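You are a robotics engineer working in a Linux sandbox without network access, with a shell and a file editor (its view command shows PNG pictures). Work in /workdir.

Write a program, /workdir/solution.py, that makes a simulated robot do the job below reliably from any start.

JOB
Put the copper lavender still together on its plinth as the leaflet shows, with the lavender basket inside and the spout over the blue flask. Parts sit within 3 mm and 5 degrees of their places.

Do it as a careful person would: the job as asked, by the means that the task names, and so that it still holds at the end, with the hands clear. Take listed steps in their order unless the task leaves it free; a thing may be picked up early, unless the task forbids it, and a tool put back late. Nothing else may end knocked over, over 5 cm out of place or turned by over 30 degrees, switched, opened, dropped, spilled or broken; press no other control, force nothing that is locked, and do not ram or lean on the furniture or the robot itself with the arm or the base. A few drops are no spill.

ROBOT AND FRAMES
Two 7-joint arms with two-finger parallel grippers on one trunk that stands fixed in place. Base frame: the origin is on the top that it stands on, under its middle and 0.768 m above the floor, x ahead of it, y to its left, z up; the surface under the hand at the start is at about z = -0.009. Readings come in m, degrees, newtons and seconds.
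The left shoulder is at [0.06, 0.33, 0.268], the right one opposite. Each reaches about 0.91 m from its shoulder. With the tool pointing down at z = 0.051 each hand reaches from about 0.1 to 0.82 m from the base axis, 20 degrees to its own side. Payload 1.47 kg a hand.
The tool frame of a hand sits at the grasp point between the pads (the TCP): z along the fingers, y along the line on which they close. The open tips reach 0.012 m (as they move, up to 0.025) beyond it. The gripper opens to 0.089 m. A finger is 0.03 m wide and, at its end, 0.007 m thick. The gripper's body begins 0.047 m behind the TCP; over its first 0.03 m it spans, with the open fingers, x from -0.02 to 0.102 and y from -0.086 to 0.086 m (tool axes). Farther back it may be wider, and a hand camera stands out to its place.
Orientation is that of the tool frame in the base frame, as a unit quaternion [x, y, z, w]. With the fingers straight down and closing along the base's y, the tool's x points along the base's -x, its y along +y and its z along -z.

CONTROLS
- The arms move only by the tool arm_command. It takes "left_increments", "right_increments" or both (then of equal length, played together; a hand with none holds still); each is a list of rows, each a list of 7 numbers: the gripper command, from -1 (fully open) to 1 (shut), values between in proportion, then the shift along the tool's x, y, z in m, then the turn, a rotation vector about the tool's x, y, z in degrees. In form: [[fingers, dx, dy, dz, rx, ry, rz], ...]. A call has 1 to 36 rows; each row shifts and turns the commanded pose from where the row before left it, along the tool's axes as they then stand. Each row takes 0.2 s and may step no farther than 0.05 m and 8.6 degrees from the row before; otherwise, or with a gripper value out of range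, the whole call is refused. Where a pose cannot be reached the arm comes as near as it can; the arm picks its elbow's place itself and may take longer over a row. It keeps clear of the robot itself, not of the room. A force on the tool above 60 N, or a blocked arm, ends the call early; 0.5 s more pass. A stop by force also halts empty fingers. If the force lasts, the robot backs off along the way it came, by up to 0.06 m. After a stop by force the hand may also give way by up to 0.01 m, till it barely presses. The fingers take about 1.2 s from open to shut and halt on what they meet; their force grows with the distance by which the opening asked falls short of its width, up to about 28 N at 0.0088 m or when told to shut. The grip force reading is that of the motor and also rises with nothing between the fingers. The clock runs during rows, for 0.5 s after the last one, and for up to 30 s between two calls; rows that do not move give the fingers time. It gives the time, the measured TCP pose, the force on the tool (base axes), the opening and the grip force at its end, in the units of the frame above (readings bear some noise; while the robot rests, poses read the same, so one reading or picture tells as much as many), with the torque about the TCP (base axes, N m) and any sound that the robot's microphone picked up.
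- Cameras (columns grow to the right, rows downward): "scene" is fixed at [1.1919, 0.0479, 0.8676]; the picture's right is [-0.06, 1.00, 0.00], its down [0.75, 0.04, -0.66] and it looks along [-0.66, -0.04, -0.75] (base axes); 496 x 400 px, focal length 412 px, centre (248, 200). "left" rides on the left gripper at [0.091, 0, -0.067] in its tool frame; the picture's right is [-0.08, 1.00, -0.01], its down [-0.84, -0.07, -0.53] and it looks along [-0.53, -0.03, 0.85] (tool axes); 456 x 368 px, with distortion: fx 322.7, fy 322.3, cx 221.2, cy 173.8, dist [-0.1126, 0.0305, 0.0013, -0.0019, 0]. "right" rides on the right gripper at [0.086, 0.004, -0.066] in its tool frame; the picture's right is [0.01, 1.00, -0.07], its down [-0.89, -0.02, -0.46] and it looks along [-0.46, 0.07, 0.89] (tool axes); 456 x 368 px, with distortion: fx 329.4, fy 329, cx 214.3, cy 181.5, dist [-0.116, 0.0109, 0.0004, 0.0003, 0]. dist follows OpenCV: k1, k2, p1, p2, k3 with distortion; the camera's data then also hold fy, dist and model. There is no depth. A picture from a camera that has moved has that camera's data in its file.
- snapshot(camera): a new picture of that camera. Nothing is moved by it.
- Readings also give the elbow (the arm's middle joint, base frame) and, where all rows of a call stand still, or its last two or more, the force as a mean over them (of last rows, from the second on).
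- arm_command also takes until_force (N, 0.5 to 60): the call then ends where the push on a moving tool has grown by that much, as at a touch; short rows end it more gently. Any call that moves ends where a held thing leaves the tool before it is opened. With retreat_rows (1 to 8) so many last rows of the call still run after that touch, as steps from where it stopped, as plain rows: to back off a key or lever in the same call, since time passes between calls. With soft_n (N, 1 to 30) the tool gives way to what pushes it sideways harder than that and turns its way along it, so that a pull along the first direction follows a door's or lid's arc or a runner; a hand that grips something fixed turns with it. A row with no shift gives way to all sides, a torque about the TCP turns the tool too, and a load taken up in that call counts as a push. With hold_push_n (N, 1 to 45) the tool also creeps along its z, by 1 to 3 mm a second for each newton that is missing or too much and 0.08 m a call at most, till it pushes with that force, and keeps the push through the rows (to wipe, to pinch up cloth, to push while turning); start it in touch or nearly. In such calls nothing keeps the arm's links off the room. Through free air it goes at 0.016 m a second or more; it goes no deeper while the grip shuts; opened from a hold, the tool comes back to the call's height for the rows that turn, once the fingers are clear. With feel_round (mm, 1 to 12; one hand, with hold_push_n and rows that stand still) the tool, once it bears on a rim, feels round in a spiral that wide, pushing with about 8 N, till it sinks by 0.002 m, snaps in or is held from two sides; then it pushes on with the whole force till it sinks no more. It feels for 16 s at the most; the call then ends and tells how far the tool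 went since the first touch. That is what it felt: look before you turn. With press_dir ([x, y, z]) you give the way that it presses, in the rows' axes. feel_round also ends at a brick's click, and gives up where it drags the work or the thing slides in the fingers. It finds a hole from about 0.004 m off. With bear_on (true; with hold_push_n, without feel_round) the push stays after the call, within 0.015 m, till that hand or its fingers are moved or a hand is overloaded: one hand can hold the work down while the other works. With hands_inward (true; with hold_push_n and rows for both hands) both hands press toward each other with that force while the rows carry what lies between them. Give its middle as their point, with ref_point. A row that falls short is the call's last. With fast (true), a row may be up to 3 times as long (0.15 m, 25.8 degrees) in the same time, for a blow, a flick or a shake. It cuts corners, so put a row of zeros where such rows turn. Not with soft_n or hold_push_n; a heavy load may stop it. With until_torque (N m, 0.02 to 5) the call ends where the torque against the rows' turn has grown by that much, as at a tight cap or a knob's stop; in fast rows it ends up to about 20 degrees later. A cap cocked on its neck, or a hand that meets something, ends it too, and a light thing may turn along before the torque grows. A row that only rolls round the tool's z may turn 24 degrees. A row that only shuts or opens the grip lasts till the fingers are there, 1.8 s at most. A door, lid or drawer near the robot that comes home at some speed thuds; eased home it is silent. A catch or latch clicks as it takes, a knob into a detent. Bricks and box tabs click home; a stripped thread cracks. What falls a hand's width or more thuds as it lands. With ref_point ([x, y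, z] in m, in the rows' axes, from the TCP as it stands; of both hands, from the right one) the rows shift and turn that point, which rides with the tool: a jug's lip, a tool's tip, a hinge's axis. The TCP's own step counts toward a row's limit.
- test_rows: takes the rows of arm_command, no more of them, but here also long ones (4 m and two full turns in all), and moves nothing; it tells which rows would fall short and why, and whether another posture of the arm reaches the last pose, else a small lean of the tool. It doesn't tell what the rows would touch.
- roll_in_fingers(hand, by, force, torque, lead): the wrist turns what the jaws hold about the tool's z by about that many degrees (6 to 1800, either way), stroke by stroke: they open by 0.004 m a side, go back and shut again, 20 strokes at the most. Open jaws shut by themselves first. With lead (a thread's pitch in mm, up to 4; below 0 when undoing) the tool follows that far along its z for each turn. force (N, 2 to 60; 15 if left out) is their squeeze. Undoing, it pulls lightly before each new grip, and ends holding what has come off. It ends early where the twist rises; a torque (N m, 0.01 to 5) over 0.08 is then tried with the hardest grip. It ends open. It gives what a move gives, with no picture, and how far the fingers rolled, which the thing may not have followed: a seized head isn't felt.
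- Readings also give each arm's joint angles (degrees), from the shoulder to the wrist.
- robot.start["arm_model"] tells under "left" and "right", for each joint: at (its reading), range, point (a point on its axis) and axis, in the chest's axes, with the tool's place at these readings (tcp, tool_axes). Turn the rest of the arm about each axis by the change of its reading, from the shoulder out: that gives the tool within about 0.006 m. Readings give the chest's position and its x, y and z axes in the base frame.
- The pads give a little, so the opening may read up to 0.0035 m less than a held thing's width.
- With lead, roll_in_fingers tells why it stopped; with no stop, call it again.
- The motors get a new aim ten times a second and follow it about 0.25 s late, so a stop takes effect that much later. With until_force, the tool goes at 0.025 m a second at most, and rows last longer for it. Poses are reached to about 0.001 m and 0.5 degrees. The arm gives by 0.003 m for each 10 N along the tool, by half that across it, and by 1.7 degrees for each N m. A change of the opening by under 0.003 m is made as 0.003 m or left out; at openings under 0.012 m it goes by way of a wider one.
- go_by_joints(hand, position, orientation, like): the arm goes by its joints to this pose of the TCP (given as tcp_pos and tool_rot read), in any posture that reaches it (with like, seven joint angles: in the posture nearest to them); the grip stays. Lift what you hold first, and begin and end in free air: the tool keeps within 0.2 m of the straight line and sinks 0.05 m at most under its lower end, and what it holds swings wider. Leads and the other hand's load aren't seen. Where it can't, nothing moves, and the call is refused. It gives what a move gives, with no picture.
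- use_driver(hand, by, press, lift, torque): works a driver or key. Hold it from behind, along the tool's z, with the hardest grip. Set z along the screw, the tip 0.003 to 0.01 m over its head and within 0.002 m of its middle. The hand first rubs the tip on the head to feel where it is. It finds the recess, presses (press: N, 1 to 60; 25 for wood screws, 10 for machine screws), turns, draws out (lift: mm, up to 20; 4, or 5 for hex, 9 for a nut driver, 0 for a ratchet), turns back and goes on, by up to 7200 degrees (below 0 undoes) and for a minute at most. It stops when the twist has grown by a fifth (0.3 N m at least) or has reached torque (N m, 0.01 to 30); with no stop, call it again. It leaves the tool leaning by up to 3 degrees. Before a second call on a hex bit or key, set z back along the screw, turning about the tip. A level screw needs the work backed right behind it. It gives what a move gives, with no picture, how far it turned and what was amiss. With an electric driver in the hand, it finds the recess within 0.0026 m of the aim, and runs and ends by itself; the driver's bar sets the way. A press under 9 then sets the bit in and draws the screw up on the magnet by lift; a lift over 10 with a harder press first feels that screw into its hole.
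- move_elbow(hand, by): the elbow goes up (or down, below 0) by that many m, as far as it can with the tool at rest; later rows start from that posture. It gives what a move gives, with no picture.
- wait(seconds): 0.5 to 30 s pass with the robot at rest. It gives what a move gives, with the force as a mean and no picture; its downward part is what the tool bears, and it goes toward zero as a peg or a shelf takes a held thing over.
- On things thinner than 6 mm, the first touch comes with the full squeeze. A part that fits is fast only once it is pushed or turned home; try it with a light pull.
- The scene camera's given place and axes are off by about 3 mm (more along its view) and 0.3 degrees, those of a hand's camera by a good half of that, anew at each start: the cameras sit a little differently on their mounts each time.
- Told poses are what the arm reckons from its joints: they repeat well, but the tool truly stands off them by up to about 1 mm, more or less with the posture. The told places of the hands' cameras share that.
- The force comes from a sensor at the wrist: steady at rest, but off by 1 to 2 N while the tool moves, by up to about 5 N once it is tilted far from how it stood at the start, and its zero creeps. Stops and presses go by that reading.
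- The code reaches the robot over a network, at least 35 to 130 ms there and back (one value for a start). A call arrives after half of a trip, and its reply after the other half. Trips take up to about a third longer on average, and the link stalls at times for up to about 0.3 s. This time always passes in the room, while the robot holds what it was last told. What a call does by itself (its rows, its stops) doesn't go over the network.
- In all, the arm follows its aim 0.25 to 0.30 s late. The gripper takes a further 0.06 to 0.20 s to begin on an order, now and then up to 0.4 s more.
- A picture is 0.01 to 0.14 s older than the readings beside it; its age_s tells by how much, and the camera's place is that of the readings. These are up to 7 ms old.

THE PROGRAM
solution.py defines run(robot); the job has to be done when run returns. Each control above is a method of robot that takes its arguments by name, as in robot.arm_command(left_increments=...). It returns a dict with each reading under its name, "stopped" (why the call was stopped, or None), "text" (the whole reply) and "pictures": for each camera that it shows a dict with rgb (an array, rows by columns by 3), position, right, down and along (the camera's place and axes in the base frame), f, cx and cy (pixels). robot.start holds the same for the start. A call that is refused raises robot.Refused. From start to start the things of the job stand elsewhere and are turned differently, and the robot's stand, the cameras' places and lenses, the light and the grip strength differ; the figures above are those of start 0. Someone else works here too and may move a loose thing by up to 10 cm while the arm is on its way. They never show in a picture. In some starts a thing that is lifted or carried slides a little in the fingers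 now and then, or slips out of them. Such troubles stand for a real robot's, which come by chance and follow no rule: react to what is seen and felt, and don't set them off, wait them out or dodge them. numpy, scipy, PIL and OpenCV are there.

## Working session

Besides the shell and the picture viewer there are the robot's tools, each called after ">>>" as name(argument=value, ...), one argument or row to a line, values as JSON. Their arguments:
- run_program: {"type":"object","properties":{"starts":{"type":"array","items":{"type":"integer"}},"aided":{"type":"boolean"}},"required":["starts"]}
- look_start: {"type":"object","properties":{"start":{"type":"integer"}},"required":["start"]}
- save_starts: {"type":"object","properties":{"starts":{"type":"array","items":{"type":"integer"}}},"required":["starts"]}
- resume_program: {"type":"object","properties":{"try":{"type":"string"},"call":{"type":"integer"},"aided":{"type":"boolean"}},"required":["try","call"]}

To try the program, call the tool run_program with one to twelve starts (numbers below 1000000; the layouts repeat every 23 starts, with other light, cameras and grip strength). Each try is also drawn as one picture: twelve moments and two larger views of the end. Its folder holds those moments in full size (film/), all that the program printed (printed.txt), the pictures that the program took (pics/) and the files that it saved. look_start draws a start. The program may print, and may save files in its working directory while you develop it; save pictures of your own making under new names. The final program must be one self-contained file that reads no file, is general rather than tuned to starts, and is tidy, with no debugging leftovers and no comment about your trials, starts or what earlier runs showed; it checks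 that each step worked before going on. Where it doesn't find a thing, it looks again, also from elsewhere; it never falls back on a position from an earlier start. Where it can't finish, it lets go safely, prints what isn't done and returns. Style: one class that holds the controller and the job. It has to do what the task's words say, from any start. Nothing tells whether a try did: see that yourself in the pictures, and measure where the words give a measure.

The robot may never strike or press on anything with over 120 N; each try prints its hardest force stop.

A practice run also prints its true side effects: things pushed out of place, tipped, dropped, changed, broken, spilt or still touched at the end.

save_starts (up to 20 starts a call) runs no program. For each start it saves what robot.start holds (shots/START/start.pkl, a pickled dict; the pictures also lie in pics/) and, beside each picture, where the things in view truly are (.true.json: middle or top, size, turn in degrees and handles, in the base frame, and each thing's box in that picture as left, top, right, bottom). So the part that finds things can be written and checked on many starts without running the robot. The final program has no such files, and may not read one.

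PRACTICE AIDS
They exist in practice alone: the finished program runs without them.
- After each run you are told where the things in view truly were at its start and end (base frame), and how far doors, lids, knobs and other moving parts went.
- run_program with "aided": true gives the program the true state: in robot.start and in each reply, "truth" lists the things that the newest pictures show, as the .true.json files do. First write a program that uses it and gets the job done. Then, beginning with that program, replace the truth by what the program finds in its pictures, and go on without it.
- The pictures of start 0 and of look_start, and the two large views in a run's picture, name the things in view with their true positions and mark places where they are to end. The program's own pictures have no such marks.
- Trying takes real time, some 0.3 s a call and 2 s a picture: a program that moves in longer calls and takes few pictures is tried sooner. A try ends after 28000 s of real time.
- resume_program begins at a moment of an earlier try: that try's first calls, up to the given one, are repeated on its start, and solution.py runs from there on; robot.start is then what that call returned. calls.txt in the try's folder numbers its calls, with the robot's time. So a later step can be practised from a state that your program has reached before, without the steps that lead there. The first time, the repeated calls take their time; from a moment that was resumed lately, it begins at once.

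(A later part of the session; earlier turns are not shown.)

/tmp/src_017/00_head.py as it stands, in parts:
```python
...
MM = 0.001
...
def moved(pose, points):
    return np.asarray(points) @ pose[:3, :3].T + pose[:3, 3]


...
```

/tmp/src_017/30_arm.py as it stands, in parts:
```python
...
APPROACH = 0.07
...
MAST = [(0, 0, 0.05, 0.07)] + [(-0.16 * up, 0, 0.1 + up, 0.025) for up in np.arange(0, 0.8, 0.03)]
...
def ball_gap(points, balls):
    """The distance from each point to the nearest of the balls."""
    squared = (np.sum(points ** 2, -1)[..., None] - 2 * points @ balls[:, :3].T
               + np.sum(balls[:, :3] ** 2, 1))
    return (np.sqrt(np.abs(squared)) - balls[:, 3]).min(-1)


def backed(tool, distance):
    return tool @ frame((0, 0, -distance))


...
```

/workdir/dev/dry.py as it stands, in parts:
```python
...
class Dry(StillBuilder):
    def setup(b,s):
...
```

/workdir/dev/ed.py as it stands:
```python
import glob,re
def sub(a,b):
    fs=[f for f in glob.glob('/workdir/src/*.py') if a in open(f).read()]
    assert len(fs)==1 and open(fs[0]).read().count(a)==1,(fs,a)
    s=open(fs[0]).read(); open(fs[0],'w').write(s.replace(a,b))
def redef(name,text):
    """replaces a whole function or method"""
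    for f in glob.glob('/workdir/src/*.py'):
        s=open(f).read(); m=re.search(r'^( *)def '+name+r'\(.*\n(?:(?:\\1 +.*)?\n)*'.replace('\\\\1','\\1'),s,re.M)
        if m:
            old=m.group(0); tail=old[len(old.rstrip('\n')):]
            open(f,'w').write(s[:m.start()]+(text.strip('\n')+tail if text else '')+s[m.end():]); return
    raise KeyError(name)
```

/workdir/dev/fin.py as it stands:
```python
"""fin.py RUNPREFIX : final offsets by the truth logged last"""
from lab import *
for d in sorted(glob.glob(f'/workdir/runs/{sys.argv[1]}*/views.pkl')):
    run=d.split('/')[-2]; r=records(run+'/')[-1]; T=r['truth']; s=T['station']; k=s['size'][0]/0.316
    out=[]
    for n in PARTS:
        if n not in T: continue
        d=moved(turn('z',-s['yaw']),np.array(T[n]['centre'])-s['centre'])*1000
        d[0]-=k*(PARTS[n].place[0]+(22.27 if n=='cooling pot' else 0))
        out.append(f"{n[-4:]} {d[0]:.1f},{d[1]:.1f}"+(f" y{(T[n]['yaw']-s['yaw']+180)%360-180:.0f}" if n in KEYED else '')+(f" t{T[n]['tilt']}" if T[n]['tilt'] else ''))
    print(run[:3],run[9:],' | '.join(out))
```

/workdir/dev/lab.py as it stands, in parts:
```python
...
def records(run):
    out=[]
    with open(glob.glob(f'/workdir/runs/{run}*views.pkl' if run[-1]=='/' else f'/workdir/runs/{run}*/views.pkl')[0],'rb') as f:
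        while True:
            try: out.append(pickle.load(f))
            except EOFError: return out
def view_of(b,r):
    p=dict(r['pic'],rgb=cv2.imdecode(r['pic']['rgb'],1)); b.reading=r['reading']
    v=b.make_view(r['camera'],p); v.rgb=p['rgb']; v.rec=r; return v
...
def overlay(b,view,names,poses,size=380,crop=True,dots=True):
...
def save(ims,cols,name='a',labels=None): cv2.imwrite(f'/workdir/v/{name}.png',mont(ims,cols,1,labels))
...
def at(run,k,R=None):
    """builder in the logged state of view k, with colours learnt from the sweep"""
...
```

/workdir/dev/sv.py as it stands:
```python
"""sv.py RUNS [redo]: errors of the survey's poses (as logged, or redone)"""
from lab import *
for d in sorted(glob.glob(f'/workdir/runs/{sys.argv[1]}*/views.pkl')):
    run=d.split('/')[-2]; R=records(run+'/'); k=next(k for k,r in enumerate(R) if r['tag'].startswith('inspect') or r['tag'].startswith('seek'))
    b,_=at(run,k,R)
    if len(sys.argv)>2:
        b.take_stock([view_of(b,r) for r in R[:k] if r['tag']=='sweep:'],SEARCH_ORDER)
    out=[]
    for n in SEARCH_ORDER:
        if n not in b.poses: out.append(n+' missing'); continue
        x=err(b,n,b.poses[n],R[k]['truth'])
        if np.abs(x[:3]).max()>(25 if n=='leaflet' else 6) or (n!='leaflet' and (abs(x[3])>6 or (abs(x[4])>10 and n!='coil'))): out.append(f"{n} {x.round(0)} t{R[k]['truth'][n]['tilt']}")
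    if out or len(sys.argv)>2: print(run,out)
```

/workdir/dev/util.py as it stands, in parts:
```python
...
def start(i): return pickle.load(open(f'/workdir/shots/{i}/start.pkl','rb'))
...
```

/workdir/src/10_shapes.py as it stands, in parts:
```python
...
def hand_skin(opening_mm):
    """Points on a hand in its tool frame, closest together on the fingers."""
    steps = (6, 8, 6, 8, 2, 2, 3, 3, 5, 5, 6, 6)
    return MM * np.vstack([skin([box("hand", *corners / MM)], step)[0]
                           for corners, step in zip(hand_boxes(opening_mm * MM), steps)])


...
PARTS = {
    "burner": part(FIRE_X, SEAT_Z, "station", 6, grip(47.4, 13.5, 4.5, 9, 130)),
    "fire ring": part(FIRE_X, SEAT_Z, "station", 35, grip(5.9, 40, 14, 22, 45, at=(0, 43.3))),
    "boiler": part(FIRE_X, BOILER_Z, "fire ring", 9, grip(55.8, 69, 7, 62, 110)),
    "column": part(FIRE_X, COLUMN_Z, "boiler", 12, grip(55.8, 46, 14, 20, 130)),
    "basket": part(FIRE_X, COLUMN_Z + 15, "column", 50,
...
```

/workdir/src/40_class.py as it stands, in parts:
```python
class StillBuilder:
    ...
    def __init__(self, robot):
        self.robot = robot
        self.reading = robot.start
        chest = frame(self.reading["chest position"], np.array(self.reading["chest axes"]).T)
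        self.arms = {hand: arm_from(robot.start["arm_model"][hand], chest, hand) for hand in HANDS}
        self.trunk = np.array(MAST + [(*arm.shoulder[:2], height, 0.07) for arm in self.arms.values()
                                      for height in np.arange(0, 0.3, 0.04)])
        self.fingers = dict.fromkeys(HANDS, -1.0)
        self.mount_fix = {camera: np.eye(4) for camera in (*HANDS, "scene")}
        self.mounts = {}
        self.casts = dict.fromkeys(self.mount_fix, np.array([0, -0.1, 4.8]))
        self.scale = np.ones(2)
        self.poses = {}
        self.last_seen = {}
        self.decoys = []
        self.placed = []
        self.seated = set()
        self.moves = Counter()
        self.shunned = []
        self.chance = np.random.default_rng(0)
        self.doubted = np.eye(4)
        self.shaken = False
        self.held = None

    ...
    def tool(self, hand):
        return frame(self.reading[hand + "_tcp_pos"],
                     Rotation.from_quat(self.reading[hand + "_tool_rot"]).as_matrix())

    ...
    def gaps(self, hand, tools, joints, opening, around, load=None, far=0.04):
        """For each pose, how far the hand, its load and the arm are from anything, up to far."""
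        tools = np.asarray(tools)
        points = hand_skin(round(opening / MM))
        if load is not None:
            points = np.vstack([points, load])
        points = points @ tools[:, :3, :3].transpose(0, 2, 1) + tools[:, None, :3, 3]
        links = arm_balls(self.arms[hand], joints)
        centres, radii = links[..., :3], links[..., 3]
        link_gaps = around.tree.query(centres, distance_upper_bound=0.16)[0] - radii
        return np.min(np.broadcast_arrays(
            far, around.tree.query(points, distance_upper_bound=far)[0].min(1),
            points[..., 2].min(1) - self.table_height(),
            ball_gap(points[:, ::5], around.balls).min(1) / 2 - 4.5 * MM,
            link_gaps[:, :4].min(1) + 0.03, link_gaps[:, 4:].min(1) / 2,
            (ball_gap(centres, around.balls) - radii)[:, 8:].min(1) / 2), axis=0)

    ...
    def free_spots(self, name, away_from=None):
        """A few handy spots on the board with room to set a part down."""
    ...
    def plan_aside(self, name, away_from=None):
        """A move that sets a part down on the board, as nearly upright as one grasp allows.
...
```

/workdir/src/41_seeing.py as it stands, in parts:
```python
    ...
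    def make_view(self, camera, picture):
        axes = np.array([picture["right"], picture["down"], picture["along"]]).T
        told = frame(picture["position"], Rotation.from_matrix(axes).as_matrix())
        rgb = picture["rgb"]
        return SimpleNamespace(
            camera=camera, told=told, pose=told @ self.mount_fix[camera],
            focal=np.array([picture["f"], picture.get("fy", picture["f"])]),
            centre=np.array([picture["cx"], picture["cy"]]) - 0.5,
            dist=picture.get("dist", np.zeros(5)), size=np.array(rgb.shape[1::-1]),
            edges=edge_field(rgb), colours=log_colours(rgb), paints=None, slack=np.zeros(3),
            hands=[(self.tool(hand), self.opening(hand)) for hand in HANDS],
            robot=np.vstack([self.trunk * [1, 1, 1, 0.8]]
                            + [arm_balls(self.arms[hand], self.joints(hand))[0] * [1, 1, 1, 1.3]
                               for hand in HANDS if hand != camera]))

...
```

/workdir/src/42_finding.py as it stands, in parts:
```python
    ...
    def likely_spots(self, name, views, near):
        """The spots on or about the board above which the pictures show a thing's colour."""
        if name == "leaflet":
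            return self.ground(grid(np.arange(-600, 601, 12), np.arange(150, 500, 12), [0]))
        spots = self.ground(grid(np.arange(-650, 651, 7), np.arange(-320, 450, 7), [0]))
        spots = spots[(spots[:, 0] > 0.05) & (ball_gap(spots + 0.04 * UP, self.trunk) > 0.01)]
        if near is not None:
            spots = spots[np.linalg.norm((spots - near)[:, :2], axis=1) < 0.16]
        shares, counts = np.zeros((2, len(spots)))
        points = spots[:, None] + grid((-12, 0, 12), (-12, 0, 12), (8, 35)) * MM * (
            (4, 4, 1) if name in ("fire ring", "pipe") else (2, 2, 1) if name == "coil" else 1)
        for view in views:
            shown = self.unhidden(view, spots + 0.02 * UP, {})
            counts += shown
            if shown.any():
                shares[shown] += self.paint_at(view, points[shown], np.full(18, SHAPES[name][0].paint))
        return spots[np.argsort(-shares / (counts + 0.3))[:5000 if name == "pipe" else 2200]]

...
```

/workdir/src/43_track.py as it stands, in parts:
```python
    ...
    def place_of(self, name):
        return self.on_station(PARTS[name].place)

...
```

```bash
cd /workdir/dev; cat > t1.py <<'E'
from dry import *
for s in (16,):
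    b=Dry(SimpleNamespace(start=start(s))).setup(s)
    for n in list(PARTS)[:7]: b.poses[n]=b.place_of(n); b.placed.append(n)
    n='cooling pot'
    print(b.free_spots(n)); p=b.plan_aside(n); print(p.cost, p.cost<99 and (p.hand,(b.poses[n]@p.grasp.tool),p.goal))
    b,R=at('014_start39',84); T=backed(b.tool('left'),-APPROACH); pts=moved(T,hand_skin(89)); print(R[84]['tag'],T,ball_gap(pts,b.trunk).min()*1000,np.argmin(np.min(np.linalg.norm(pts[:,None]-b.trunk[:,:3],axis=2)-b.trunk[:,3],0)),len(MAST))
    ims=[overlay(b,view_of(b,R[k]),[n],b.poses,456,False) for k in (81,82,84)]; save(ims,3)
E
OMP_NUM_THREADS=1 python3 t1.py
```

```text
[array([ 0.13, -0.06,  0.01]), array([ 0.2 , -0.13,  0.01]), array([ 0.1 , -0.15,  0.01]), array([ 0.29, -0.18,  0.01]), array([ 0.18, -0.22,  0.01]), array([ 0.38, -0.12,  0.01]), array([0.56, 0.39, 0.01]), array([0.64, 0.42, 0.01])]
inf False
pick:cooling pot [[ 0.64 -0.11 -0.76  0.02]
 [-0.07 -0.99  0.08 -0.13]
 [-0.76 -0.   -0.65  0.06]
 [ 0.    0.    0.    1.  ]] 6.992841677830389 0 28
```

View /workdir/v/a.png

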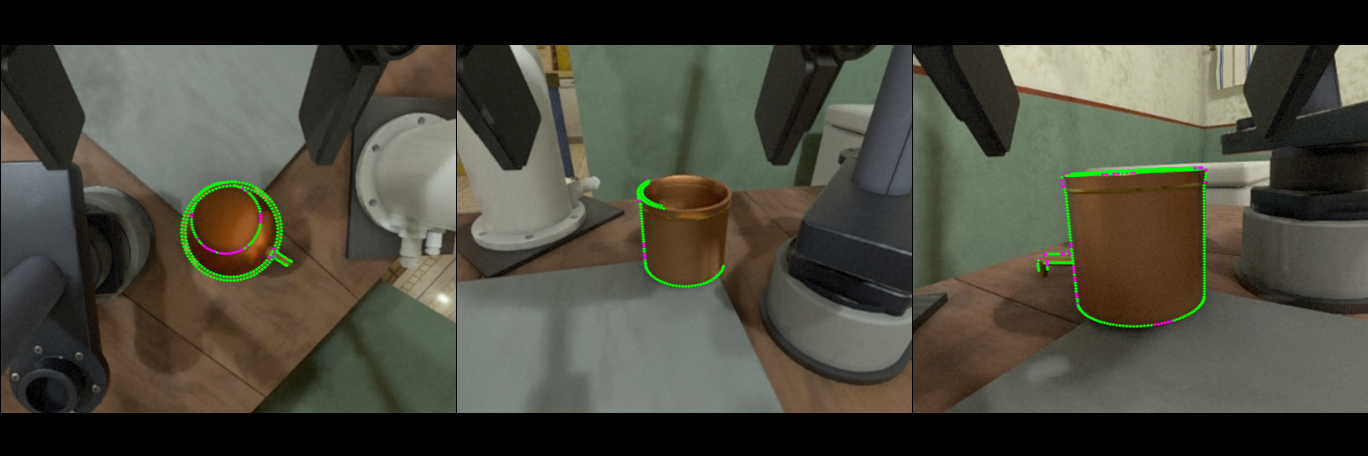

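```bash
cd /workdir/dev; cat > e1.py <<'E'
from ed import *
sub(".min(1) / 2 - 4.5 * MM,",".min(1) / 2,")
sub("height, 0.07) for arm","height, 0.079) for arm")
sub("self.trunk * [1, 1, 1, 0.8]","self.trunk * [1, 1, 1, 0.75]")
sub("self.trunk) > 0.01)]","self.trunk) > 0)]")
E
python3 e1.py; grep -n "spots\[:, 0\] > " ../src/*.py; (for s in 16 5; do OMP_NUM_THREADS=1 python3 dry.py layouts $s $((s+1)); done) & (for s in 9 8 13; do OMP_NUM_THREADS=1 python3 dry.py layouts $s $((s+1)); done); wait
```

```text
../src/42_finding.py:70:        spots = spots[(spots[:, 0] > 0.05) & (ball_gap(spots + 0.04 * UP, self.trunk) > 0)]
16 [] 1148 back:column cooling pot:14 back:cooling pot aside:cooling pot/0 39s
9 [] 1179 column:inf aside:cooling pot/0 FAR:column[0.32 0.32] back:column 40s
8 [] 957 28s
5 [] 926 back:column back:cooling pot 32s
13 [] 969 back:cooling pot 19s
```

```bash
cd /workdir/dev; python3 -c "
from ed import *
sub('spots[:, 0] > 0.05)','spots[:, 0] > -0.03)')"; (OMP_NUM_THREADS=1 python3 sv.py '014_start[35]' redo &  OMP_NUM_THREADS=1 python3 sv.py '013_start1' redo; wait); cd ..; python3 dev/build.py hooks
```

```text
013_start11 []
013_start13 ['cooling pot [-4. -6.  1.  1. 20.] t0']
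013_start17 ['leaflet [30. -5.  8. 30. -0.] t0']
014_start39 ['pipe [ 5. -3.  3.  8.  1.] t0']
014_start54 ['leaflet [ 26. -10.  10.  30.  -0.] t0', 'pipe [8. 3. 1. 8. 1.] t0']
014_start57 []
2158 lines
```

>>> run_program(
  starts=[46,47,48,50,51,52,59,62,63,64,67,83],
  aided=true,
)

```text
start 46: the program ran to its end; ended at 825 s after 482 calls; force stops 0; side effects: none; picture: runs/018_start46/film.png
truly, at the start (base frame, m): spirit burner middle [0.707, -0.016, 0.021], turned -152.0 degrees; iron fire ring middle [0.195, -0.055, 0.028], turned -131.0 degrees; copper boiler middle [0.719, 0.331, 0.043], turned -45.0 degrees; copper column middle [0.381, -0.341, 0.036], turned -176.0 degrees; lavender basket middle [0.612, 0.275, 0.037], turned -4.0 degrees; onion dome middle [0.336, -0.128, 0.043], turned -48.0 degrees; blue essence flask middle [0.628, -0.134, 0.016], turned 126.0 degrees; cooling pot middle [0.264, -0.287, 0.04], turned -44.0 degrees; cooling coil middle [0.681, 0.225, 0.062], turned -110.0 degrees; swan neck pipe middle [0.606, -0.04, 0.059], turned 47.0 degrees; leaflet middle [0.431, 0.451, 0.124], turned 27.0 degrees; still plinth middle [0.472, 0.046, 0.049], turned 47.0 degrees; still parts board middle [0.508, 0.013, 0.032], turned 47.0 degrees
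truly, at the end (base frame, m): iron fire ring middle [0.408, -0.022, 0.048], turned -161.0 degrees; copper boiler middle [0.408, -0.022, 0.105], turned -100.0 degrees; copper column middle [0.409, -0.022, 0.165], turned -148.0 degrees; onion dome middle [0.409, -0.023, 0.226], turned -25.0 degrees; blue essence flask middle [0.556, 0.135, 0.046], turned -150.0 degrees; cooling pot middle [0.518, 0.093, 0.127], turned 47.0 degrees; cooling coil middle [0.503, 0.077, 0.153], turned 47.0 degrees; swan neck pipe middle [0.456, 0.026, 0.249], turned 47.0 degrees; leaflet middle [0.431, 0.451, 0.124], turned 27.0 degrees
truly, parts that move: brown carton back wall turns from 90 (shut) to 0 (open) degrees: 178 at the start, 178 to 178 on the way, 178 at the end; brown carton back bottom flap turns from 90 (shut) to 0 (open) degrees: 0 at the start, 0 to 0 on the way, 0 at the end

start 47: the program ran to its end; ended at 1236 s after 792 calls; force stops 0; side effects: none; picture: runs/018_start47/film.png
truly, at the start (base frame, m): spirit burner middle [0.725, 0.103, 0.022], turned 90.0 degrees; iron fire ring middle [0.241, -0.082, 0.031], turned -166.0 degrees; copper boiler middle [0.658, 0.418, 0.043], turned -32.0 degrees; copper column middle [0.222, -0.318, 0.037], turned 101.0 degrees; lavender basket middle [0.764, 0.241, 0.037], turned -76.0 degrees; onion dome middle [0.385, -0.319, 0.043], turned 31.0 degrees; blue essence flask middle [0.483, -0.165, 0.029], turned 71.0 degrees; cooling pot middle [0.294, -0.218, 0.04], turned 39.0 degrees; cooling coil middle [0.549, 0.244, 0.061], turned 113.0 degrees; swan neck pipe middle [0.565, -0.023, 0.059], turned 50.0 degrees; still parts board middle [0.463, 0.024, 0.032], turned 50.0 degrees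; still plinth middle [0.425, 0.055, 0.049], turned 50.0 degrees; leaflet middle [0.42, 0.482, 0.127], turned 40.0 degrees
truly, at the end (base frame, m): iron fire ring middle [0.364, -0.018, 0.048], turned -127.0 degrees; copper boiler middle [0.364, -0.017, 0.102], turned -79.0 degrees; copper column middle [0.364, -0.018, 0.159], turned 50.0 degrees; onion dome middle [0.363, -0.018, 0.217], turned 50.0 degrees; blue essence flask middle [0.503, 0.15, 0.045], turned 72.0 degrees; cooling pot middle [0.467, 0.106, 0.123], turned 51.0 degrees; cooling coil middle [0.453, 0.088, 0.148], turned 47.0 degrees; swan neck pipe middle [0.408, 0.035, 0.238], turned 50.0 degrees; leaflet middle [0.42, 0.482, 0.127], turned 40.0 degrees; pestle middle [0.229, -0.538, 0.074], turned 107.0 degrees

start 48: the program ran to its end; ended at 880 s after 501 calls; force stops 0; side effects: none; picture: runs/018_start48/film.png
truly, at the start (base frame, m): spirit burner middle [0.597, -0.016, 0.021], turned -11.0 degrees; iron fire ring middle [0.189, -0.066, 0.029], turned 129.0 degrees; copper boiler middle [0.601, 0.324, 0.041], turned 35.0 degrees; copper column middle [0.298, -0.322, 0.035], turned 175.0 degrees; lavender basket middle [0.773, 0.184, 0.036], turned 51.0 degrees; onion dome middle [0.308, -0.201, 0.041], turned -97.0 degrees; blue essence flask middle [0.41, -0.077, 0.027], turned -165.0 degrees; cooling pot middle [0.127, -0.195, 0.039], turned -7.0 degrees; cooling coil middle [0.689, 0.229, 0.06], turned -80.0 degrees; swan neck pipe middle [0.544, -0.003, 0.057], turned 49.0 degrees; still plinth middle [0.408, 0.076, 0.047], turned 49.0 degrees; leaflet middle [0.344, 0.472, 0.125], turned 51.0 degrees; still parts board middle [0.445,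 0.044, 0.031], turned 49.0 degrees
truly, at the end (base frame, m): iron fire ring middle [0.349, 0.007, 0.046], turned -130.0 degrees; copper boiler middle [0.348, 0.006, 0.1], turned -15.0 degrees; copper column middle [0.347, 0.006, 0.157], turned -152.0 degrees; onion dome middle [0.346, 0.007, 0.215], turned -93.0 degrees; blue essence flask middle [0.487, 0.168, 0.044], turned -67.0 degrees; cooling pot middle [0.45, 0.125, 0.121], turned 49.0 degrees; cooling coil middle [0.435, 0.109, 0.146], turned 48.0 degrees; swan neck pipe middle [0.39, 0.058, 0.236], turned 49.0 degrees; leaflet middle [0.344, 0.472, 0.125], turned 51.0 degrees
truly, parts that move: olive jar lid turns from 0 (shut) to 115 (open) degrees: -0 at the start, -0 to -0 on the way, -0 at the end; olive jar clasp turns from 0 (shut) to 85 (open) degrees: 0 at the start, 0 to 0 on the way, 0 at the end
Trying again: the burner slipped out of the fingers.

start 50: the program ran to its end; ended at 1009 s after 599 calls; force stops 0; side effects: none; picture: runs/018_start50/film.png
truly, at the start (base frame, m): spirit burner middle [0.674, 0.035, 0.025], turned 101.0 degrees; iron fire ring middle [0.291, -0.123, 0.034], turned 91.0 degrees; copper boiler middle [0.825, 0.292, 0.041], turned -48.0 degrees; copper column middle [0.246, -0.335, 0.04], turned -94.0 degrees; lavender basket middle [0.684, 0.285, 0.04], turned 48.0 degrees; onion dome middle [0.366, -0.237, 0.046], turned -94.0 degrees; blue essence flask middle [0.334, -0.349, 0.032], turned 81.0 degrees; cooling pot middle [0.121, -0.203, 0.043], turned -155.0 degrees; cooling coil middle [0.605, 0.228, 0.064], turned -66.0 degrees; swan neck pipe middle [0.583, -0.082, 0.061], turned 42.0 degrees; leaflet middle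 [0.421, 0.404, 0.13], turned 32.0 degrees; still plinth middle [0.46, 0.011, 0.052], turned 42.0 degrees; still parts board middle [0.492, -0.024, 0.036], turned 42.0 degrees
truly, at the end (base frame, m): iron fire ring middle [0.393, -0.049, 0.051], turned 56.0 degrees; copper boiler middle [0.394, -0.05, 0.104], turned 12.0 degrees; copper column middle [0.394, -0.051, 0.162], turned -169.0 degrees; onion dome middle [0.394, -0.052, 0.219], turned -76.0 degrees; blue essence flask middle [0.548, 0.091, 0.049], turned -137.0 degrees; cooling pot middle [0.507, 0.054, 0.125], turned 43.0 degrees; cooling coil middle [0.493, 0.038, 0.15], turned 40.0 degrees; swan neck pipe middle [0.444, -0.007, 0.24], turned 43.0 degrees; leaflet middle [0.421, 0.404, 0.13], turned 32.0 degrees
truly, parts that move: brown carton back bottom flap turns from 90 (shut) to 0 (open) degrees: 0 at the start, 0 to 0 on the way, 0 at the end
Trying again: the basket slipped out of the fingers.
Trying again: the cooling pot does not look to be where it was.

start 51: the program ran to its end; ended at 1220 s after 691 calls; force stops 0; side effects: none; picture: runs/018_start51/film.png
truly, at the start (base frame, m): spirit burner middle [0.681, 0.009, 0.026], turned 74.0 degrees; iron fire ring middle [0.26, -0.114, 0.035], turned -68.0 degrees; copper boiler middle [0.758, 0.401, 0.043], turned -116.0 degrees; copper column middle [0.168, -0.272, 0.041], turned -20.0 degrees; lavender basket middle [0.802, 0.2, 0.042], turned 2.0 degrees; onion dome middle [0.353, -0.193, 0.047], turned 45.0 degrees; blue essence flask middle [0.575, -0.085, 0.033], turned -158.0 degrees; cooling pot middle [0.121, -0.198, 0.045], turned -118.0 degrees; cooling coil middle [0.566, 0.289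, 0.067], turned 37.0 degrees; swan neck pipe middle [0.567, -0.036, 0.064], turned 40.0 degrees; still plinth middle [0.445, 0.063, 0.054], turned 40.0 degrees; leaflet middle [0.457, 0.49, 0.13], turned 35.0 degrees; still parts board middle [0.476, 0.026, 0.037], turned 40.0 degrees
truly, at the end (base frame, m): iron fire ring middle [0.375, 0.003, 0.053], turned -2.0 degrees; copper boiler middle [0.375, 0.004, 0.108], turned -139.0 degrees; copper column middle [0.374, 0.003, 0.168], turned -66.0 degrees; onion dome middle [0.375, 0.003, 0.227], turned 57.0 degrees; blue essence flask middle [0.537, 0.141, 0.05], turned -65.0 degrees; cooling pot middle [0.494, 0.105, 0.13], turned 41.0 degrees; cooling coil middle [0.478, 0.091, 0.156], turned 41.0 degrees; swan neck pipe middle [0.427, 0.047, 0.249], turned 41.0 degrees; leaflet middle [0.457, 0.49, 0.13], turned 35.0 degrees
Trying again: the boiler slipped out of the fingers.
Trying again: the boiler slipped out of the fingers.
Trying again: the basket slipped out of the fingers.
Trying again: the cooling pot does not look to be where it was.

start 52: the program ran to its end; ended at 838 s after 500 calls; force stops 0; side effects: none; picture: runs/018_start52/film.png
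truly, at the start (base frame, m): spirit burner middle [0.605, 0.075, 0.024], turned -127.0 degrees; iron fire ring middle [0.201, -0.013, 0.034], turned -114.0 degrees; copper boiler middle [0.745, 0.359, 0.046], turned -124.0 degrees; copper column middle [0.255, -0.33, 0.04], turned -1.0 degrees; lavender basket middle [0.597, 0.334, 0.04], turned -21.0 degrees; onion dome middle [0.328, -0.243, 0.046], turned 79.0 degrees; blue essence flask middle [0.437, -0.197, 0.031], turned 98.0 degrees; cooling pot middle [0.097, -0.175, 0.044], turned 111.0 degrees; cooling coil middle [0.634, 0.23, 0.066], turned -106.0 degrees; swan neck pipe middle [0.55, -0.037, 0.063], turned 39.0 degrees; leaflet middle [0.516, 0.482, 0.127], turned 32.0 degrees; still plinth middle [0.427, 0.067, 0.053], turned 39.0 degrees; still parts board middle [0.459, 0.028, 0.035], turned 39.0 degrees
truly, at the end (base frame, m): iron fire ring middle [0.354, 0.007, 0.052], turned -139.0 degrees; copper boiler middle [0.355, 0.007, 0.109], turned -154.0 degrees; copper column middle [0.356, 0.006, 0.171], turned -61.0 degrees; onion dome middle [0.357, 0.006, 0.232], turned 120.0 degrees; blue essence flask middle [0.523, 0.145, 0.049], turned 125.0 degrees; cooling pot middle [0.479, 0.109, 0.132], turned 39.0 degrees; cooling coil middle [0.463, 0.095, 0.158], turned 40.0 degrees; swan neck pipe middle [0.41, 0.05, 0.255], turned 40.0 degrees; leaflet middle [0.516, 0.482, 0.127], turned 32.0 degrees
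Trying again: the cooling pot does not look to be where it was.

start 59: the program ran to its end; ended at 789 s after 496 calls; force stops 0; side effects: none; picture: runs/018_start59/film.png
truly, at the start (base frame, m): spirit burner middle [0.64, 0.041, 0.029], turned 157.0 degrees; iron fire ring middle [0.19, -0.065, 0.039], turned -90.0 degrees; copper boiler middle [0.704, 0.324, 0.051], turned -159.0 degrees; copper column middle [0.294, -0.348, 0.045], turned 67.0 degrees; lavender basket middle [0.777, 0.156, 0.045], turned 61.0 degrees; onion dome middle [0.376, -0.235, 0.051], turned 128.0 degrees; blue essence flask middle [0.669, -0.018, 0.036], turned 56.0 degrees; cooling pot middle [0.122, -0.23, 0.049], turned 156.0 degrees; cooling coil middle [0.568, 0.27, 0.071], turned -80.0 degrees; swan neck pipe middle [0.558, -0.066, 0.068], turned 44.0 degrees; leaflet middle [0.428, 0.463, 0.132], turned 47.0 degrees; still plinth middle [0.431, 0.026, 0.057], turned 44.0 degrees; still parts board middle [0.464, -0.009, 0.04], turned 44.0 degrees
truly, at the end (base frame, m): iron fire ring middle [0.366, -0.037, 0.057], turned -23.0 degrees; copper boiler middle [0.364, -0.037, 0.113], turned 160.0 degrees; copper column middle [0.365, -0.037, 0.174], turned 156.0 degrees; onion dome middle [0.365, -0.037, 0.235], turned 149.0 degrees; blue essence flask middle [0.518, 0.109, 0.054], turned 57.0 degrees; cooling pot middle [0.478, 0.071, 0.136], turned 44.0 degrees; cooling coil middle [0.463, 0.055, 0.162], turned 43.0 degrees; swan neck pipe middle [0.414, 0.009, 0.258], turned 44.0 degrees; leaflet middle [0.428, 0.463, 0.132], turned 47.0 degrees

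start 62: the program ran to its end; ended at 889 s after 504 calls; force stops 0; side effects: none; picture: runs/018_start62/film.png
truly, at the start (base frame, m): spirit burner middle [0.583, 0.269, 0.023], turned 10.0 degrees; iron fire ring middle [0.154, 0.002, 0.032], turned 59.0 degrees; copper boiler middle [0.566, 0.451, 0.044], turned -179.0 degrees; copper column middle [0.191, -0.279, 0.038], turned 48.0 degrees; lavender basket middle [0.767, 0.321, 0.038], turned -68.0 degrees; onion dome middle [0.341, -0.135, 0.044], turned -113.0 degrees; blue essence flask middle [0.479, -0.065, 0.03], turned -4.0 degrees; cooling pot middle [0.006, -0.148, 0.042], turned -126.0 degrees; cooling coil middle [0.692, 0.255, 0.063], turned -37.0 degrees; swan neck pipe middle [0.516, 0.047, 0.06], turned 48.0 degrees; leaflet middle [0.371, 0.539, 0.127], turned 46.0 degrees; still parts board middle [0.415, 0.098, 0.033], turned 48.0 degrees; still plinth middle [0.379, 0.131, 0.05], turned 48.0 degrees
truly, at the end (base frame, m): iron fire ring middle [0.316, 0.061, 0.049], turned 144.0 degrees; copper boiler middle [0.316, 0.06, 0.105], turned 121.0 degrees; copper column middle [0.316, 0.06, 0.164], turned 6.0 degrees; onion dome middle [0.317, 0.06, 0.224], turned -90.0 degrees; blue essence flask middle [0.462, 0.222, 0.047], turned 147.0 degrees; cooling pot middle [0.424, 0.179, 0.127], turned 48.0 degrees; cooling coil middle [0.409, 0.163, 0.152], turned 47.0 degrees; swan neck pipe middle [0.363, 0.11, 0.246], turned 48.0 degrees; leaflet middle [0.371, 0.539, 0.127], turned 46.0 degrees
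truly, parts that move: brown carton front bottom flap turns from 90 (shut) to 0 (open) degrees: 0 at the start, 0 to 0 on the way, 0 at the end; tomato jar lid turns from 0 (shut) to 115 (open) degrees: -0 at the start, -0 to -0 on the way, -0 at the end

start 63: the program ran to its end; ended at 787 s after 465 calls; force stops 0; side effects: none; picture: runs/018_start63/film.png
truly, at the start (base frame, m): spirit burner middle [0.671, 0.035, 0.019], turned 126.0 degrees; iron fire ring middle [0.514, -0.399, 0.028], turned 38.0 degrees; copper boiler middle [0.447, 0.307, 0.034], turned 116.0 degrees; copper column middle [0.687, -0.52, 0.034], turned -101.0 degrees; lavender basket middle [0.621, 0.247, 0.034], turned 19.0 degrees; onion dome middle [0.664, -0.348, 0.04], turned -37.0 degrees; blue essence flask middle [0.705, -0.082, 0.026], turned -145.0 degrees; cooling pot middle [0.566, -0.509, 0.037], turned 28.0 degrees; cooling coil middle [0.401, 0.183, 0.059], turned -45.0 degrees; swan neck pipe middle [0.668, -0.098, 0.056], turned 95.0 degrees; leaflet middle [0.249, 0.071, 0.123], turned 95.0 degrees; still plinth middle [0.523, -0.139, 0.046], turned 95.0 degrees; milk pitcher middle [0.293, -0.36, 0.061], turned -67.0 degrees; still parts board middle [0.569, -0.135, 0.029], turned 95.0 degrees
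truly, at the end (base frame, m): iron fire ring middle [0.532, -0.227, 0.045], turned 43.0 degrees; copper boiler middle [0.532, -0.227, 0.099], turned 132.0 degrees; copper column middle [0.532, -0.227, 0.157], turned -76.0 degrees; onion dome middle [0.532, -0.228, 0.215], turned -32.0 degrees; blue essence flask middle [0.513, -0.024, 0.043], turned -54.0 degrees; cooling pot middle [0.516, -0.078, 0.12], turned 97.0 degrees; cooling coil middle [0.52, -0.099, 0.145], turned 96.0 degrees; swan neck pipe middle [0.526, -0.164, 0.236], turned 96.0 degrees; milk pitcher middle [0.293, -0.36, 0.061], turned -67.0 degrees

start 64: the program ran to its end; ended at 1035 s after 633 calls; force stops 0; side effects: none; picture: runs/018_start64/film.png
truly, at the start (base frame, m): spirit burner middle [0.604, -0.027, 0.025], turned 71.0 degrees; iron fire ring middle [0.315, -0.529, 0.031], turned -172.0 degrees; copper boiler middle [0.451, 0.198, 0.045], turned 20.0 degrees; copper column middle [0.628, -0.571, 0.039], turned 66.0 degrees; lavender basket middle [0.666, 0.064, 0.04], turned 11.0 degrees; onion dome middle [0.587, -0.467, 0.045], turned -175.0 degrees; blue essence flask middle [0.633, -0.395, 0.031], turned 91.0 degrees; cooling pot middle [0.44, -0.594, 0.043], turned 144.0 degrees; cooling coil middle [0.456, 0.052, 0.064], turned 30.0 degrees; swan neck pipe middle [0.621, -0.184, 0.061], turned 86.0 degrees; still plinth middle [0.467, -0.202, 0.051], turned 86.0 degrees; still parts board middle [0.515, -0.205, 0.035], turned 86.0 degrees; leaflet middle [0.196, 0.049, 0.13], turned 85.0 degrees; olive jar clasp middle [0.108, -0.492, 0.12], turned to 0.0 degrees (shut 0.0, open 85.0)
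truly, at the end (base frame, m): iron fire ring middle [0.462, -0.292, 0.05], turned -5.0 degrees; copper boiler middle [0.461, -0.292, 0.103], turned 5.0 degrees; copper column middle [0.461, -0.292, 0.16], turned 119.0 degrees; onion dome middle [0.461, -0.291, 0.217], turned -153.0 degrees; blue essence flask middle [0.476, -0.084, 0.048], turned -127.0 degrees; cooling pot middle [0.472, -0.139, 0.124], turned 87.0 degrees; cooling coil middle [0.471, -0.158, 0.148], turned 88.0 degrees; swan neck pipe middle [0.467, -0.224, 0.238], turned 85.0 degrees; olive jar clasp middle [0.108, -0.492, 0.12], turned to 0.0 degrees (shut 0.0, open 85.0); olive jar lid middle [0.093, -0.544, 0.124], turned to -0.0 degrees (shut 0.0, open 115.0); pepper mill middle [0.15, -0.692, 0.094], turned 55.0 degrees; olive jar middle [0.093, -0.544, 0.057], turned 164.0 degrees
truly, parts that move: olive jar clasp turns from 0 (shut) to 85 (open) degrees: 0 at the start, 0 to 0 on the way, 0 at the end; olive jar lid turns from 0 (shut) to 115 (open) degrees: -0 at the start, -0 to -0 on the way, -0 at the end
Trying again: the burner slipped out of the fingers.
Trying again: the column slipped out of the fingers.
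Trying again: the cooling pot slipped out of the fingers.

start 67: the program ran to its end; ended at 907 s after 521 calls; force stops 0; side effects: none; picture: runs/018_start67/film.png
truly, at the start (base frame, m): spirit burner middle [0.562, 0.098, 0.021], turned -151.0 degrees; iron fire ring middle [0.229, -0.051, 0.03], turned -121.0 degrees; copper boiler middle [0.662, 0.438, 0.042], turned -32.0 degrees; copper column middle [0.276, -0.24, 0.036], turned -3.0 degrees; lavender basket middle [0.709, 0.268, 0.036], turned 94.0 degrees; onion dome middle [0.343, -0.156, 0.042], turned -152.0 degrees; blue essence flask middle [0.513, 0.038, 0.028], turned 60.0 degrees; cooling pot middle [0.09, -0.167, 0.039], turned -125.0 degrees; cooling coil middle [0.596, 0.322, 0.06], turned -71.0 degrees; swan neck pipe middle [0.493, 0.079, 0.057], turned 51.0 degrees; leaflet middle [0.325, 0.534, 0.126], turned 60.0 degrees; still parts board middle [0.396, 0.121, 0.031], turned 51.0 degrees; still plinth middle [0.359, 0.15, 0.048], turned 51.0 degrees
truly, at the end (base frame, m): iron fire ring middle [0.305, 0.081, 0.047], turned -88.0 degrees; copper boiler middle [0.305, 0.08, 0.1], turned -1.0 degrees; copper column middle [0.304, 0.08, 0.158], turned -68.0 degrees; onion dome middle [0.304, 0.081, 0.215], turned -100.0 degrees; blue essence flask middle [0.432, 0.24, 0.044], turned 143.0 degrees; cooling pot middle [0.399, 0.198, 0.121], turned 52.0 degrees; cooling coil middle [0.386, 0.182, 0.146], turned 49.0 degrees; swan neck pipe middle [0.345, 0.131, 0.237], turned 51.0 degrees; leaflet middle [0.244, 0.588, 0.126], turned 45.0 degrees

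start 83: the program ran to its end; ended at 859 s after 524 calls; force stops 0; side effects: none; picture: runs/018_start83/film.png
truly, at the start (base frame, m): spirit burner middle [0.713, 0.187, 0.017], turned -10.0 degrees; iron fire ring middle [0.483, -0.404, 0.032], turned -84.0 degrees; copper boiler middle [0.514, 0.188, 0.044], turned -141.0 degrees; copper column middle [0.667, -0.563, 0.038], turned -165.0 degrees; lavender basket middle [0.685, 0.103, 0.038], turned -44.0 degrees; onion dome middle [0.585, -0.407, 0.044], turned 104.0 degrees; blue essence flask middle [0.69, -0.034, 0.03], turned 124.0 degrees; cooling pot middle [0.497, -0.561, 0.041], turned 179.0 degrees; cooling coil middle [0.397, 0.165, 0.063], turned 27.0 degrees; swan neck pipe middle [0.651, -0.124, 0.06], turned 93.0 degrees; tomato jar clasp middle [0.23, -0.244, 0.117], turned to 0.0 degrees (shut 0.0, open 85.0); tomato jar lid middle [0.253, -0.293, 0.121], turned to -0.0 degrees (shut 0.0, open 115.0); still plinth middle [0.503, -0.159, 0.05], turned 93.0 degrees; leaflet middle [0.216, 0.067, 0.127], turned 96.0 degrees; tomato jar middle [0.253, -0.294, 0.054], turned -155.0 degrees; still parts board middle [0.55, -0.157, 0.033], turned 93.0 degrees
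truly, at the end (base frame, m): iron fire ring middle [0.508, -0.249, 0.049], turned -104.0 degrees; copper boiler middle [0.508, -0.248, 0.104], turned -179.0 degrees; copper column middle [0.508, -0.248, 0.162], turned -11.0 degrees; onion dome middle [0.509, -0.249, 0.221], turned 124.0 degrees; blue essence flask middle [0.498, -0.042, 0.047], turned 148.0 degrees; cooling pot middle [0.5, -0.097, 0.125], turned 93.0 degrees; cooling coil middle [0.501, -0.119, 0.15], turned 93.0 degrees; swan neck pipe middle [0.505, -0.184, 0.242], turned 94.0 degrees; rice packet middle [0.231, -0.554, 0.094], turned 34.0 degrees; tomato jar lid middle [0.253, -0.293, 0.121], turned to -0.0 degrees (shut 0.0, open 115.0); pepper mill middle [0.472, -0.7, 0.091], turned -77.0 degrees; tomato jar clasp middle [0.23, -0.244, 0.117], turned to 0.0 degrees (shut 0.0, open 85.0); tomato jar middle [0.253, -0.294, 0.054], turned -155.0 degrees
truly, parts that move: tomato jar clasp turns from 0 (shut) to 85 (open) degrees: 0 at the start, 0 to 0 on the way, 0 at the end; tomato jar lid turns from 0 (shut) to 115 (open) degrees: -0 at the start, -0 to -0 on the way, -0 at the end; brown carton back bottom flap turns from 90 (shut) to 0 (open) degrees: 0 at the start, 0 to 0 on the way, 0 at the end
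Trying again: the fingers did not close on the column as they should.
```

```bash
cd /workdir; cp -r src /tmp/src_018; cd dev; OMP_NUM_THREADS=1 python3 fin.py 018; cat > t1.py <<'E'
from lab import *
for d in sorted(glob.glob(f'/workdir/runs/01[2-8]*/views.pkl')):
    run=d.split('/')[-2]; R=records(run+'/'); last={}; touched=set(); out=[]
    for k,r in enumerate(R):
        if r['held']: touched.add(r['held']['name'])
        for n,t in r['truth'].items():
            c=np.array(t['centre'])
            if n in last and n not in touched and np.linalg.norm(c-last[n])>0.004: out.append(f"{n} {np.linalg.norm(c-last[n])*1000:.0f}mm v{k} {R[k-1]['tag']}>{r['tag']}")
            last[n]=c
    if out: print(run,out[:4])
E
OMP_NUM_THREADS=1 python3 t1.py | cut -c1-260
```

```text
018 46 rner 0.2,-0.3 | ring -0.4,0.4 | iler -0.4,0.4 | lumn 0.2,-0.3 | sket 0.2,-0.3 | dome -0.5,-1.0 | lask 0.1,-0.7 |  pot -1.0,-1.6 y0 | coil -0.2,-1.5 y0 | pipe -1.1,-1.9 y0
018 47 rner 0.4,-0.3 | ring -1.0,-0.2 | iler -0.3,0.4 | lumn -1.0,-0.2 | sket 0.4,-0.3 | dome -1.7,0.6 | lask -0.9,1.3 |  pot -1.5,0.6 y1 | coil -1.3,-0.2 y-3 | pipe -1.5,0.2 y0
018 48 rner 0.5,-1.4 | ring 1.3,-0.7 | iler -0.1,-0.6 | lumn -0.8,0.1 | sket -1.5,-0.5 | dome -0.7,1.5 | lask 0.1,0.7 |  pot -1.6,0.4 y0 | coil -1.0,1.3 y-1 | pipe -1.2,1.8 y0
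018 50 rner 0.3,-0.5 | ring 1.0,0.2 | iler 1.0,-1.2 | lumn 0.4,-1.9 | sket -0.4,-1.2 | dome -0.3,-2.7 | lask -0.7,0.6 |  pot -1.6,0.5 y1 | coil -0.5,-2.0 y-2 | pipe -0.0,-2.7 y1
018 51 rner -0.1,-1.0 | ring -0.1,-1.0 | iler 0.5,-0.2 | lumn -0.9,-0.3 | sket 0.5,-0.2 | dome -0.1,-1.0 | lask -0.5,0.6 |  pot -1.6,0.7 y1 | coil -0.3,0.2 y1 | pipe 0.2,-0.7 y1
018 52 rner 0.4,-1.3 | ring -0.4,-0.7 | iler 0.4,-1.3 | lumn 0.5,-2.7 | sket 0.4,-1.3 | dome 1.3,-3.4 | lask -0.1,0.2 |  pot -0.7,-0.1 y0 | coil 1.0,-0.9 y1 | pipe 0.8,-2.5 y1
018 59 rner 0.2,0.5 | ring 1.0,-0.2 | iler -0.5,1.2 | lumn 0.2,0.5 | sket -1.2,0.5 | dome 0.2,0.5 | lask -0.1,-0.7 |  pot -0.6,-0.3 y0 | coil -0.2,-1.4 y-1 | pipe 0.0,-0.4 y0
018 62 rner -0.8,-0.7 | ring -0.1,-0.0 | iler -0.8,-0.7 | lumn -0.8,-0.7 | sket -0.8,-0.7 | dome -0.2,-1.4 | lask -0.6,-0.8 |  pot -1.8,-1.3 y0 | coil -0.7,-0.9 y-1 | pipe -1.6,-2.2 y0
018 63 rner 0.6,-1.4 | ring -0.4,-1.3 | iler -0.4,-1.3 | lumn -0.4,-1.3 | sket 0.6,-1.4 | dome -1.4,-1.2 | lask -0.4,-0.1 |  pot -1.8,1.7 y2 | coil -1.6,-0.5 y1 | pipe -2.0,-0.8 y1
018 64 rner 0.1,-0.3 | ring 0.1,-0.3 | iler 0.1,0.7 | lumn 0.1,0.7 | sket 0.1,0.7 | dome 1.1,0.8 | lask -0.6,0.3 |  pot -1.7,0.4 y1 | coil 1.3,0.1 y2 | pipe 1.8,-0.5 y-1
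018 67 rner 0.1,-0.7 | ring 0.1,-0.7 | iler -0.7,-1.3 | lumn -1.3,-0.5 | sket -1.3,-0.5 | dome -0.6,0.1 | lask -0.9,0.7 |  pot -1.6,-0.1 y1 | coil -0.6,-0.1 y-2 | pipe -1.0,-0.3 y0
018 83 rner 0.0,-0.3 | ring -1.0,-0.3 | iler 0.0,-0.3 | lumn 0.0,-0.3 | sket 1.0,-0.4 | dome -1.0,-1.3 | lask -0.2,-1.1 |  pot -1.9,-0.2 y0 | coil -2.2,-0.1 y0 | pipe -1.6,-0.7 y1
012_start14 ['cooling pot 56mm v75 inspect:cooling pot>pick:cooling pot']
013_start17 ['coil 92mm v33 inspect:boiler>inspect:boiler']
013_start21 ['leaflet 23mm v49 inspect:basket>inspect:basket', 'leaflet 4mm v58 inspect:dome>pick:dome']
014_start24 ['coil 94mm v85 inspect:cooling pot>inspect:coil']
014_start27 ['coil 67mm v36 inspect:fire ring>inspect:boiler']
014_start60 ['cooling pot 82mm v77 pick:cooling pot>inspect:cooling pot']
014_start9 ['flask 63mm v74 inspect:flask>pick:flask', 'pipe 4mm v79 pick:flask>see_held:flask', 'pipe 259mm v80 see_held:flask>see_held:flask', 'pipe 30mm v81 see_held:flask>inspect:flask']
017_start34 ['dome 11mm v45 see_held:column>check_still:', 'dome 9mm v56 pick:column>see_held:column', 'cooling pot 7mm v119 see_held:dome>inspect:dome', 'coil 7mm v119 see_held:dome>inspect:dome']
017_start9 ['burner 74mm v18 inspect:burner>pick:burner']
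018_start50 ['cooling pot 75mm v90 inspect:cooling pot>pick:cooling pot']
018_start51 ['cooling pot 85mm v124 inspect:cooling pot>pick:cooling pot']
018_start52 ['cooling pot 59mm v75 inspect:cooling pot>pick:cooling pot']
018_start64 ['coil 71mm v26 inspect:basket>inspect:coil']
018_start67 ['leaflet 97mm v69 see_held:flask>see_held:flask']
018_start83 ['column 75mm v44 pick:column>inspect:column']
```

```bash
cd /workdir; grep "survey\|inspect:\(boiler\|column\|dome\|pipe\)\|see_held:\(column\|dome\)" runs/018_start52/log.txt runs/018_start50/log.txt | grep -v " at \[" | cut -c10-175; cat dev/near.py; ls runs/018_start67 runs/018_start67/film
```

```text
start52/log.txt:[120s v15 cpu105.4] survey: err [ 0.4  0.2 -0.1] tilt 0.0/0 dyaw 0.2 scale [102.8 103.4] missing []
start52/log.txt:[287s v39 cpu1.1] inspect:boiler err [0.8 0.5 0.2] tilt 0.0/0 off [0.3 0.4 0. ] tilt 0.0 yaw 127.7 misfit 0.18 q 0.68/1
start52/log.txt:[332s v44 cpu0.6] see_held:column err [-0.5  0.1 -0.3] tilt 0.3/0 grip [11.6 -1.  53.5] [-45.   15.4  -0.2] w 56.4 q [61. 45. 25. 18. 21. 45. 12. 14. 
start52/log.txt:[340s v45 cpu0.2] see_held:column err [-0.  -0.7 -0.8] tilt 0.3/0 grip [11.5 -0.5 53.5] [-45.   15.2  -0.2] w 56.4 q [57. 55.]
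start52/log.txt:[359s v47 cpu1.0] inspect:column err [-0.1  0.4 -0.6] tilt 0.0/0 off [-0.3 -0.5  0.4] tilt 0.0 yaw 70.0 misfit 0.19 q 0.67/1
start52/log.txt:[445s v60 cpu0.2] see_held:dome err [ 0.2 -0.4 -0.7] tilt 0.3/0 grip [ 0.6 -0.9 89.3] [-15.    0.3  -0.1] w 22.0 q [70. 75. 72.]
start52/log.txt:[451s v61 cpu0.2] see_held:dome err [ 0.2 -0.  -0.1] tilt 0.2/0 grip [ 1.4 -0.6 89.3] [-15.    0.5   0. ] w 22.0 q [65. 64.]
start52/log.txt:[470s v63 cpu1.0] inspect:dome err [ 0.1 -0.  -0.7] tilt 0.0/0 off [ 0.4 -1.5 -0.1] tilt 0.0 yaw -96.5 misfit 0.53 q 0.59/1
start52/log.txt:[798s v107 cpu1.1] inspect:pipe err [-0.2 -0.1 -1.2] tilt 0.3/0 dyaw -0.0 off [ 0.1 -2.  -0.6] tilt 0.2 yaw 0.8 misfit 0.75 q 0.51/1
start52/log.txt:[831s v113 cpu1.2] inspect:pipe err [-0.1 -0.1 -0.9] tilt 0.1/0 dyaw 0.0 off [ 0.2 -2.4 -0.2] tilt 0.2 yaw 0.8 misfit 0.75 q 0.60/2
start50/log.txt:[106s v15 cpu103.2] survey: err [-0.4 -0.2  0.7] tilt 0.0/0 dyaw 0.3 scale [99.2 96.1] missing []
start50/log.txt:[282s v40 cpu1.1] inspect:boiler err [ 0.5 -0.8  1.2] tilt 0.0/0 off [0.7 1.  0.1] tilt 0.0 yaw 131.1 misfit 0.41 q 0.63/1
start50/log.txt:[326s v45 cpu0.2] see_held:column err [ 0.  -0.8  0.7] tilt 0.1/0 grip [14.4  0.2 49.5] [30.  20.  -0.1] w 54.0 q [58. 62. 60.]
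start50/log.txt:[336s v46 cpu0.6] see_held:column err [ 0.6 -0.9  0.7] tilt 0.3/0 grip [14.9  0.  49.3] [30.  20.1 -0.3] w 54.0 q [52. 21. 20. 15. 28. 20. 14. 17. 45.
start50/log.txt:[366s v48 cpu1.0] inspect:column err [ 0.4 -0.2 -0.1] tilt 0.0/0 off [ 0.4 -0.6  0.3] tilt 0.0 yaw -134.3 misfit 0.26 q 0.55/1
start50/log.txt:[529s v75 cpu0.2] see_held:dome err [ 0.1 -0.8  0.3] tilt 0.5/0 grip [ 0.6 -0.1 84.3] [45.   0.4 -0.3] w 21.6 q [65. 68. 66.]
start50/log.txt:[535s v76 cpu0.5] see_held:dome err [ 0.3 -0.5  0.8] tilt 0.5/0 grip [ 1.1  0.3 84.3] [45.   0.7 -0.2] w 21.6 q [51. 51. 11. 26. 30. 36.  8.  7. 48.]
start50/log.txt:[554s v78 cpu0.9] inspect:dome err [-0.5  0.2 -0.6] tilt 0.0/0 off [ 0.1 -1.2 -0.2] tilt 0.0 yaw -144.2 misfit 0.39 q 0.49/1
start50/log.txt:[984s v133 cpu1.0] inspect:pipe err [-1.1 -0.1 -0.1] tilt 1.7/0 dyaw -1.2 off [-0.7 -0.5 -0. ] tilt 1.7 yaw -0.4 misfit 0.70 q 0.48/1
"""closest approach of the true arm posture (ends of calls) to the leaflet"""
from lab import *
import re
def calls(run):
    for l in open(f'/workdir/runs/{run}/replies.txt'):
        m=re.search(r'time: ([\d.]+)',l)
        if m: yield l.split(' stopped')[0],float(m.group(1)),{h:np.array(eval(re.search(h+r'_joint angles: (\[.*?\])',l).group(1))) for h in HANDS}
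if __name__=='__main__':
  for run in sys.argv[2:]:
    b,R=at(run,14); L=tpose(R[14]['truth']['leaflet']); tree=cKDTree(b.points_of('leaflet',L)); last={h:0 for h in HANDS}
    print(run,'leaflet err',err(b,'leaflet',b.poses['leaflet'],R[14]['truth']).round() if 'leaflet' in b.poses else None)
    for head,t,J in calls(run):
        for h in HANDS:
            if np.abs(J[h]-last[h]).max()<2: continue
            last[h]=J[h]; B=arm_balls(b.arms[h],J[h])[0]; g=tree.query(B[:,:3])[0]-B[:,3]
            if g[2:].min()<float(sys.argv[1]): print('  ',t,head[:70],h,J[h].round(),g.argmin(),round(g.min()*1000))
runs/018_start67:
calls.txt
film
film.png
log.txt
pics
printed.txt
replies.txt
solution.py
views.pkl

runs/018_start67/film:
00_0s.png
01_45s.png
02_108s.png
03_147s.png
04_202s.png
05_285s.png
06_343s.png
07_458s.png
08_600s.png
09_742s.png
10_816s.png
11_907s.png
```

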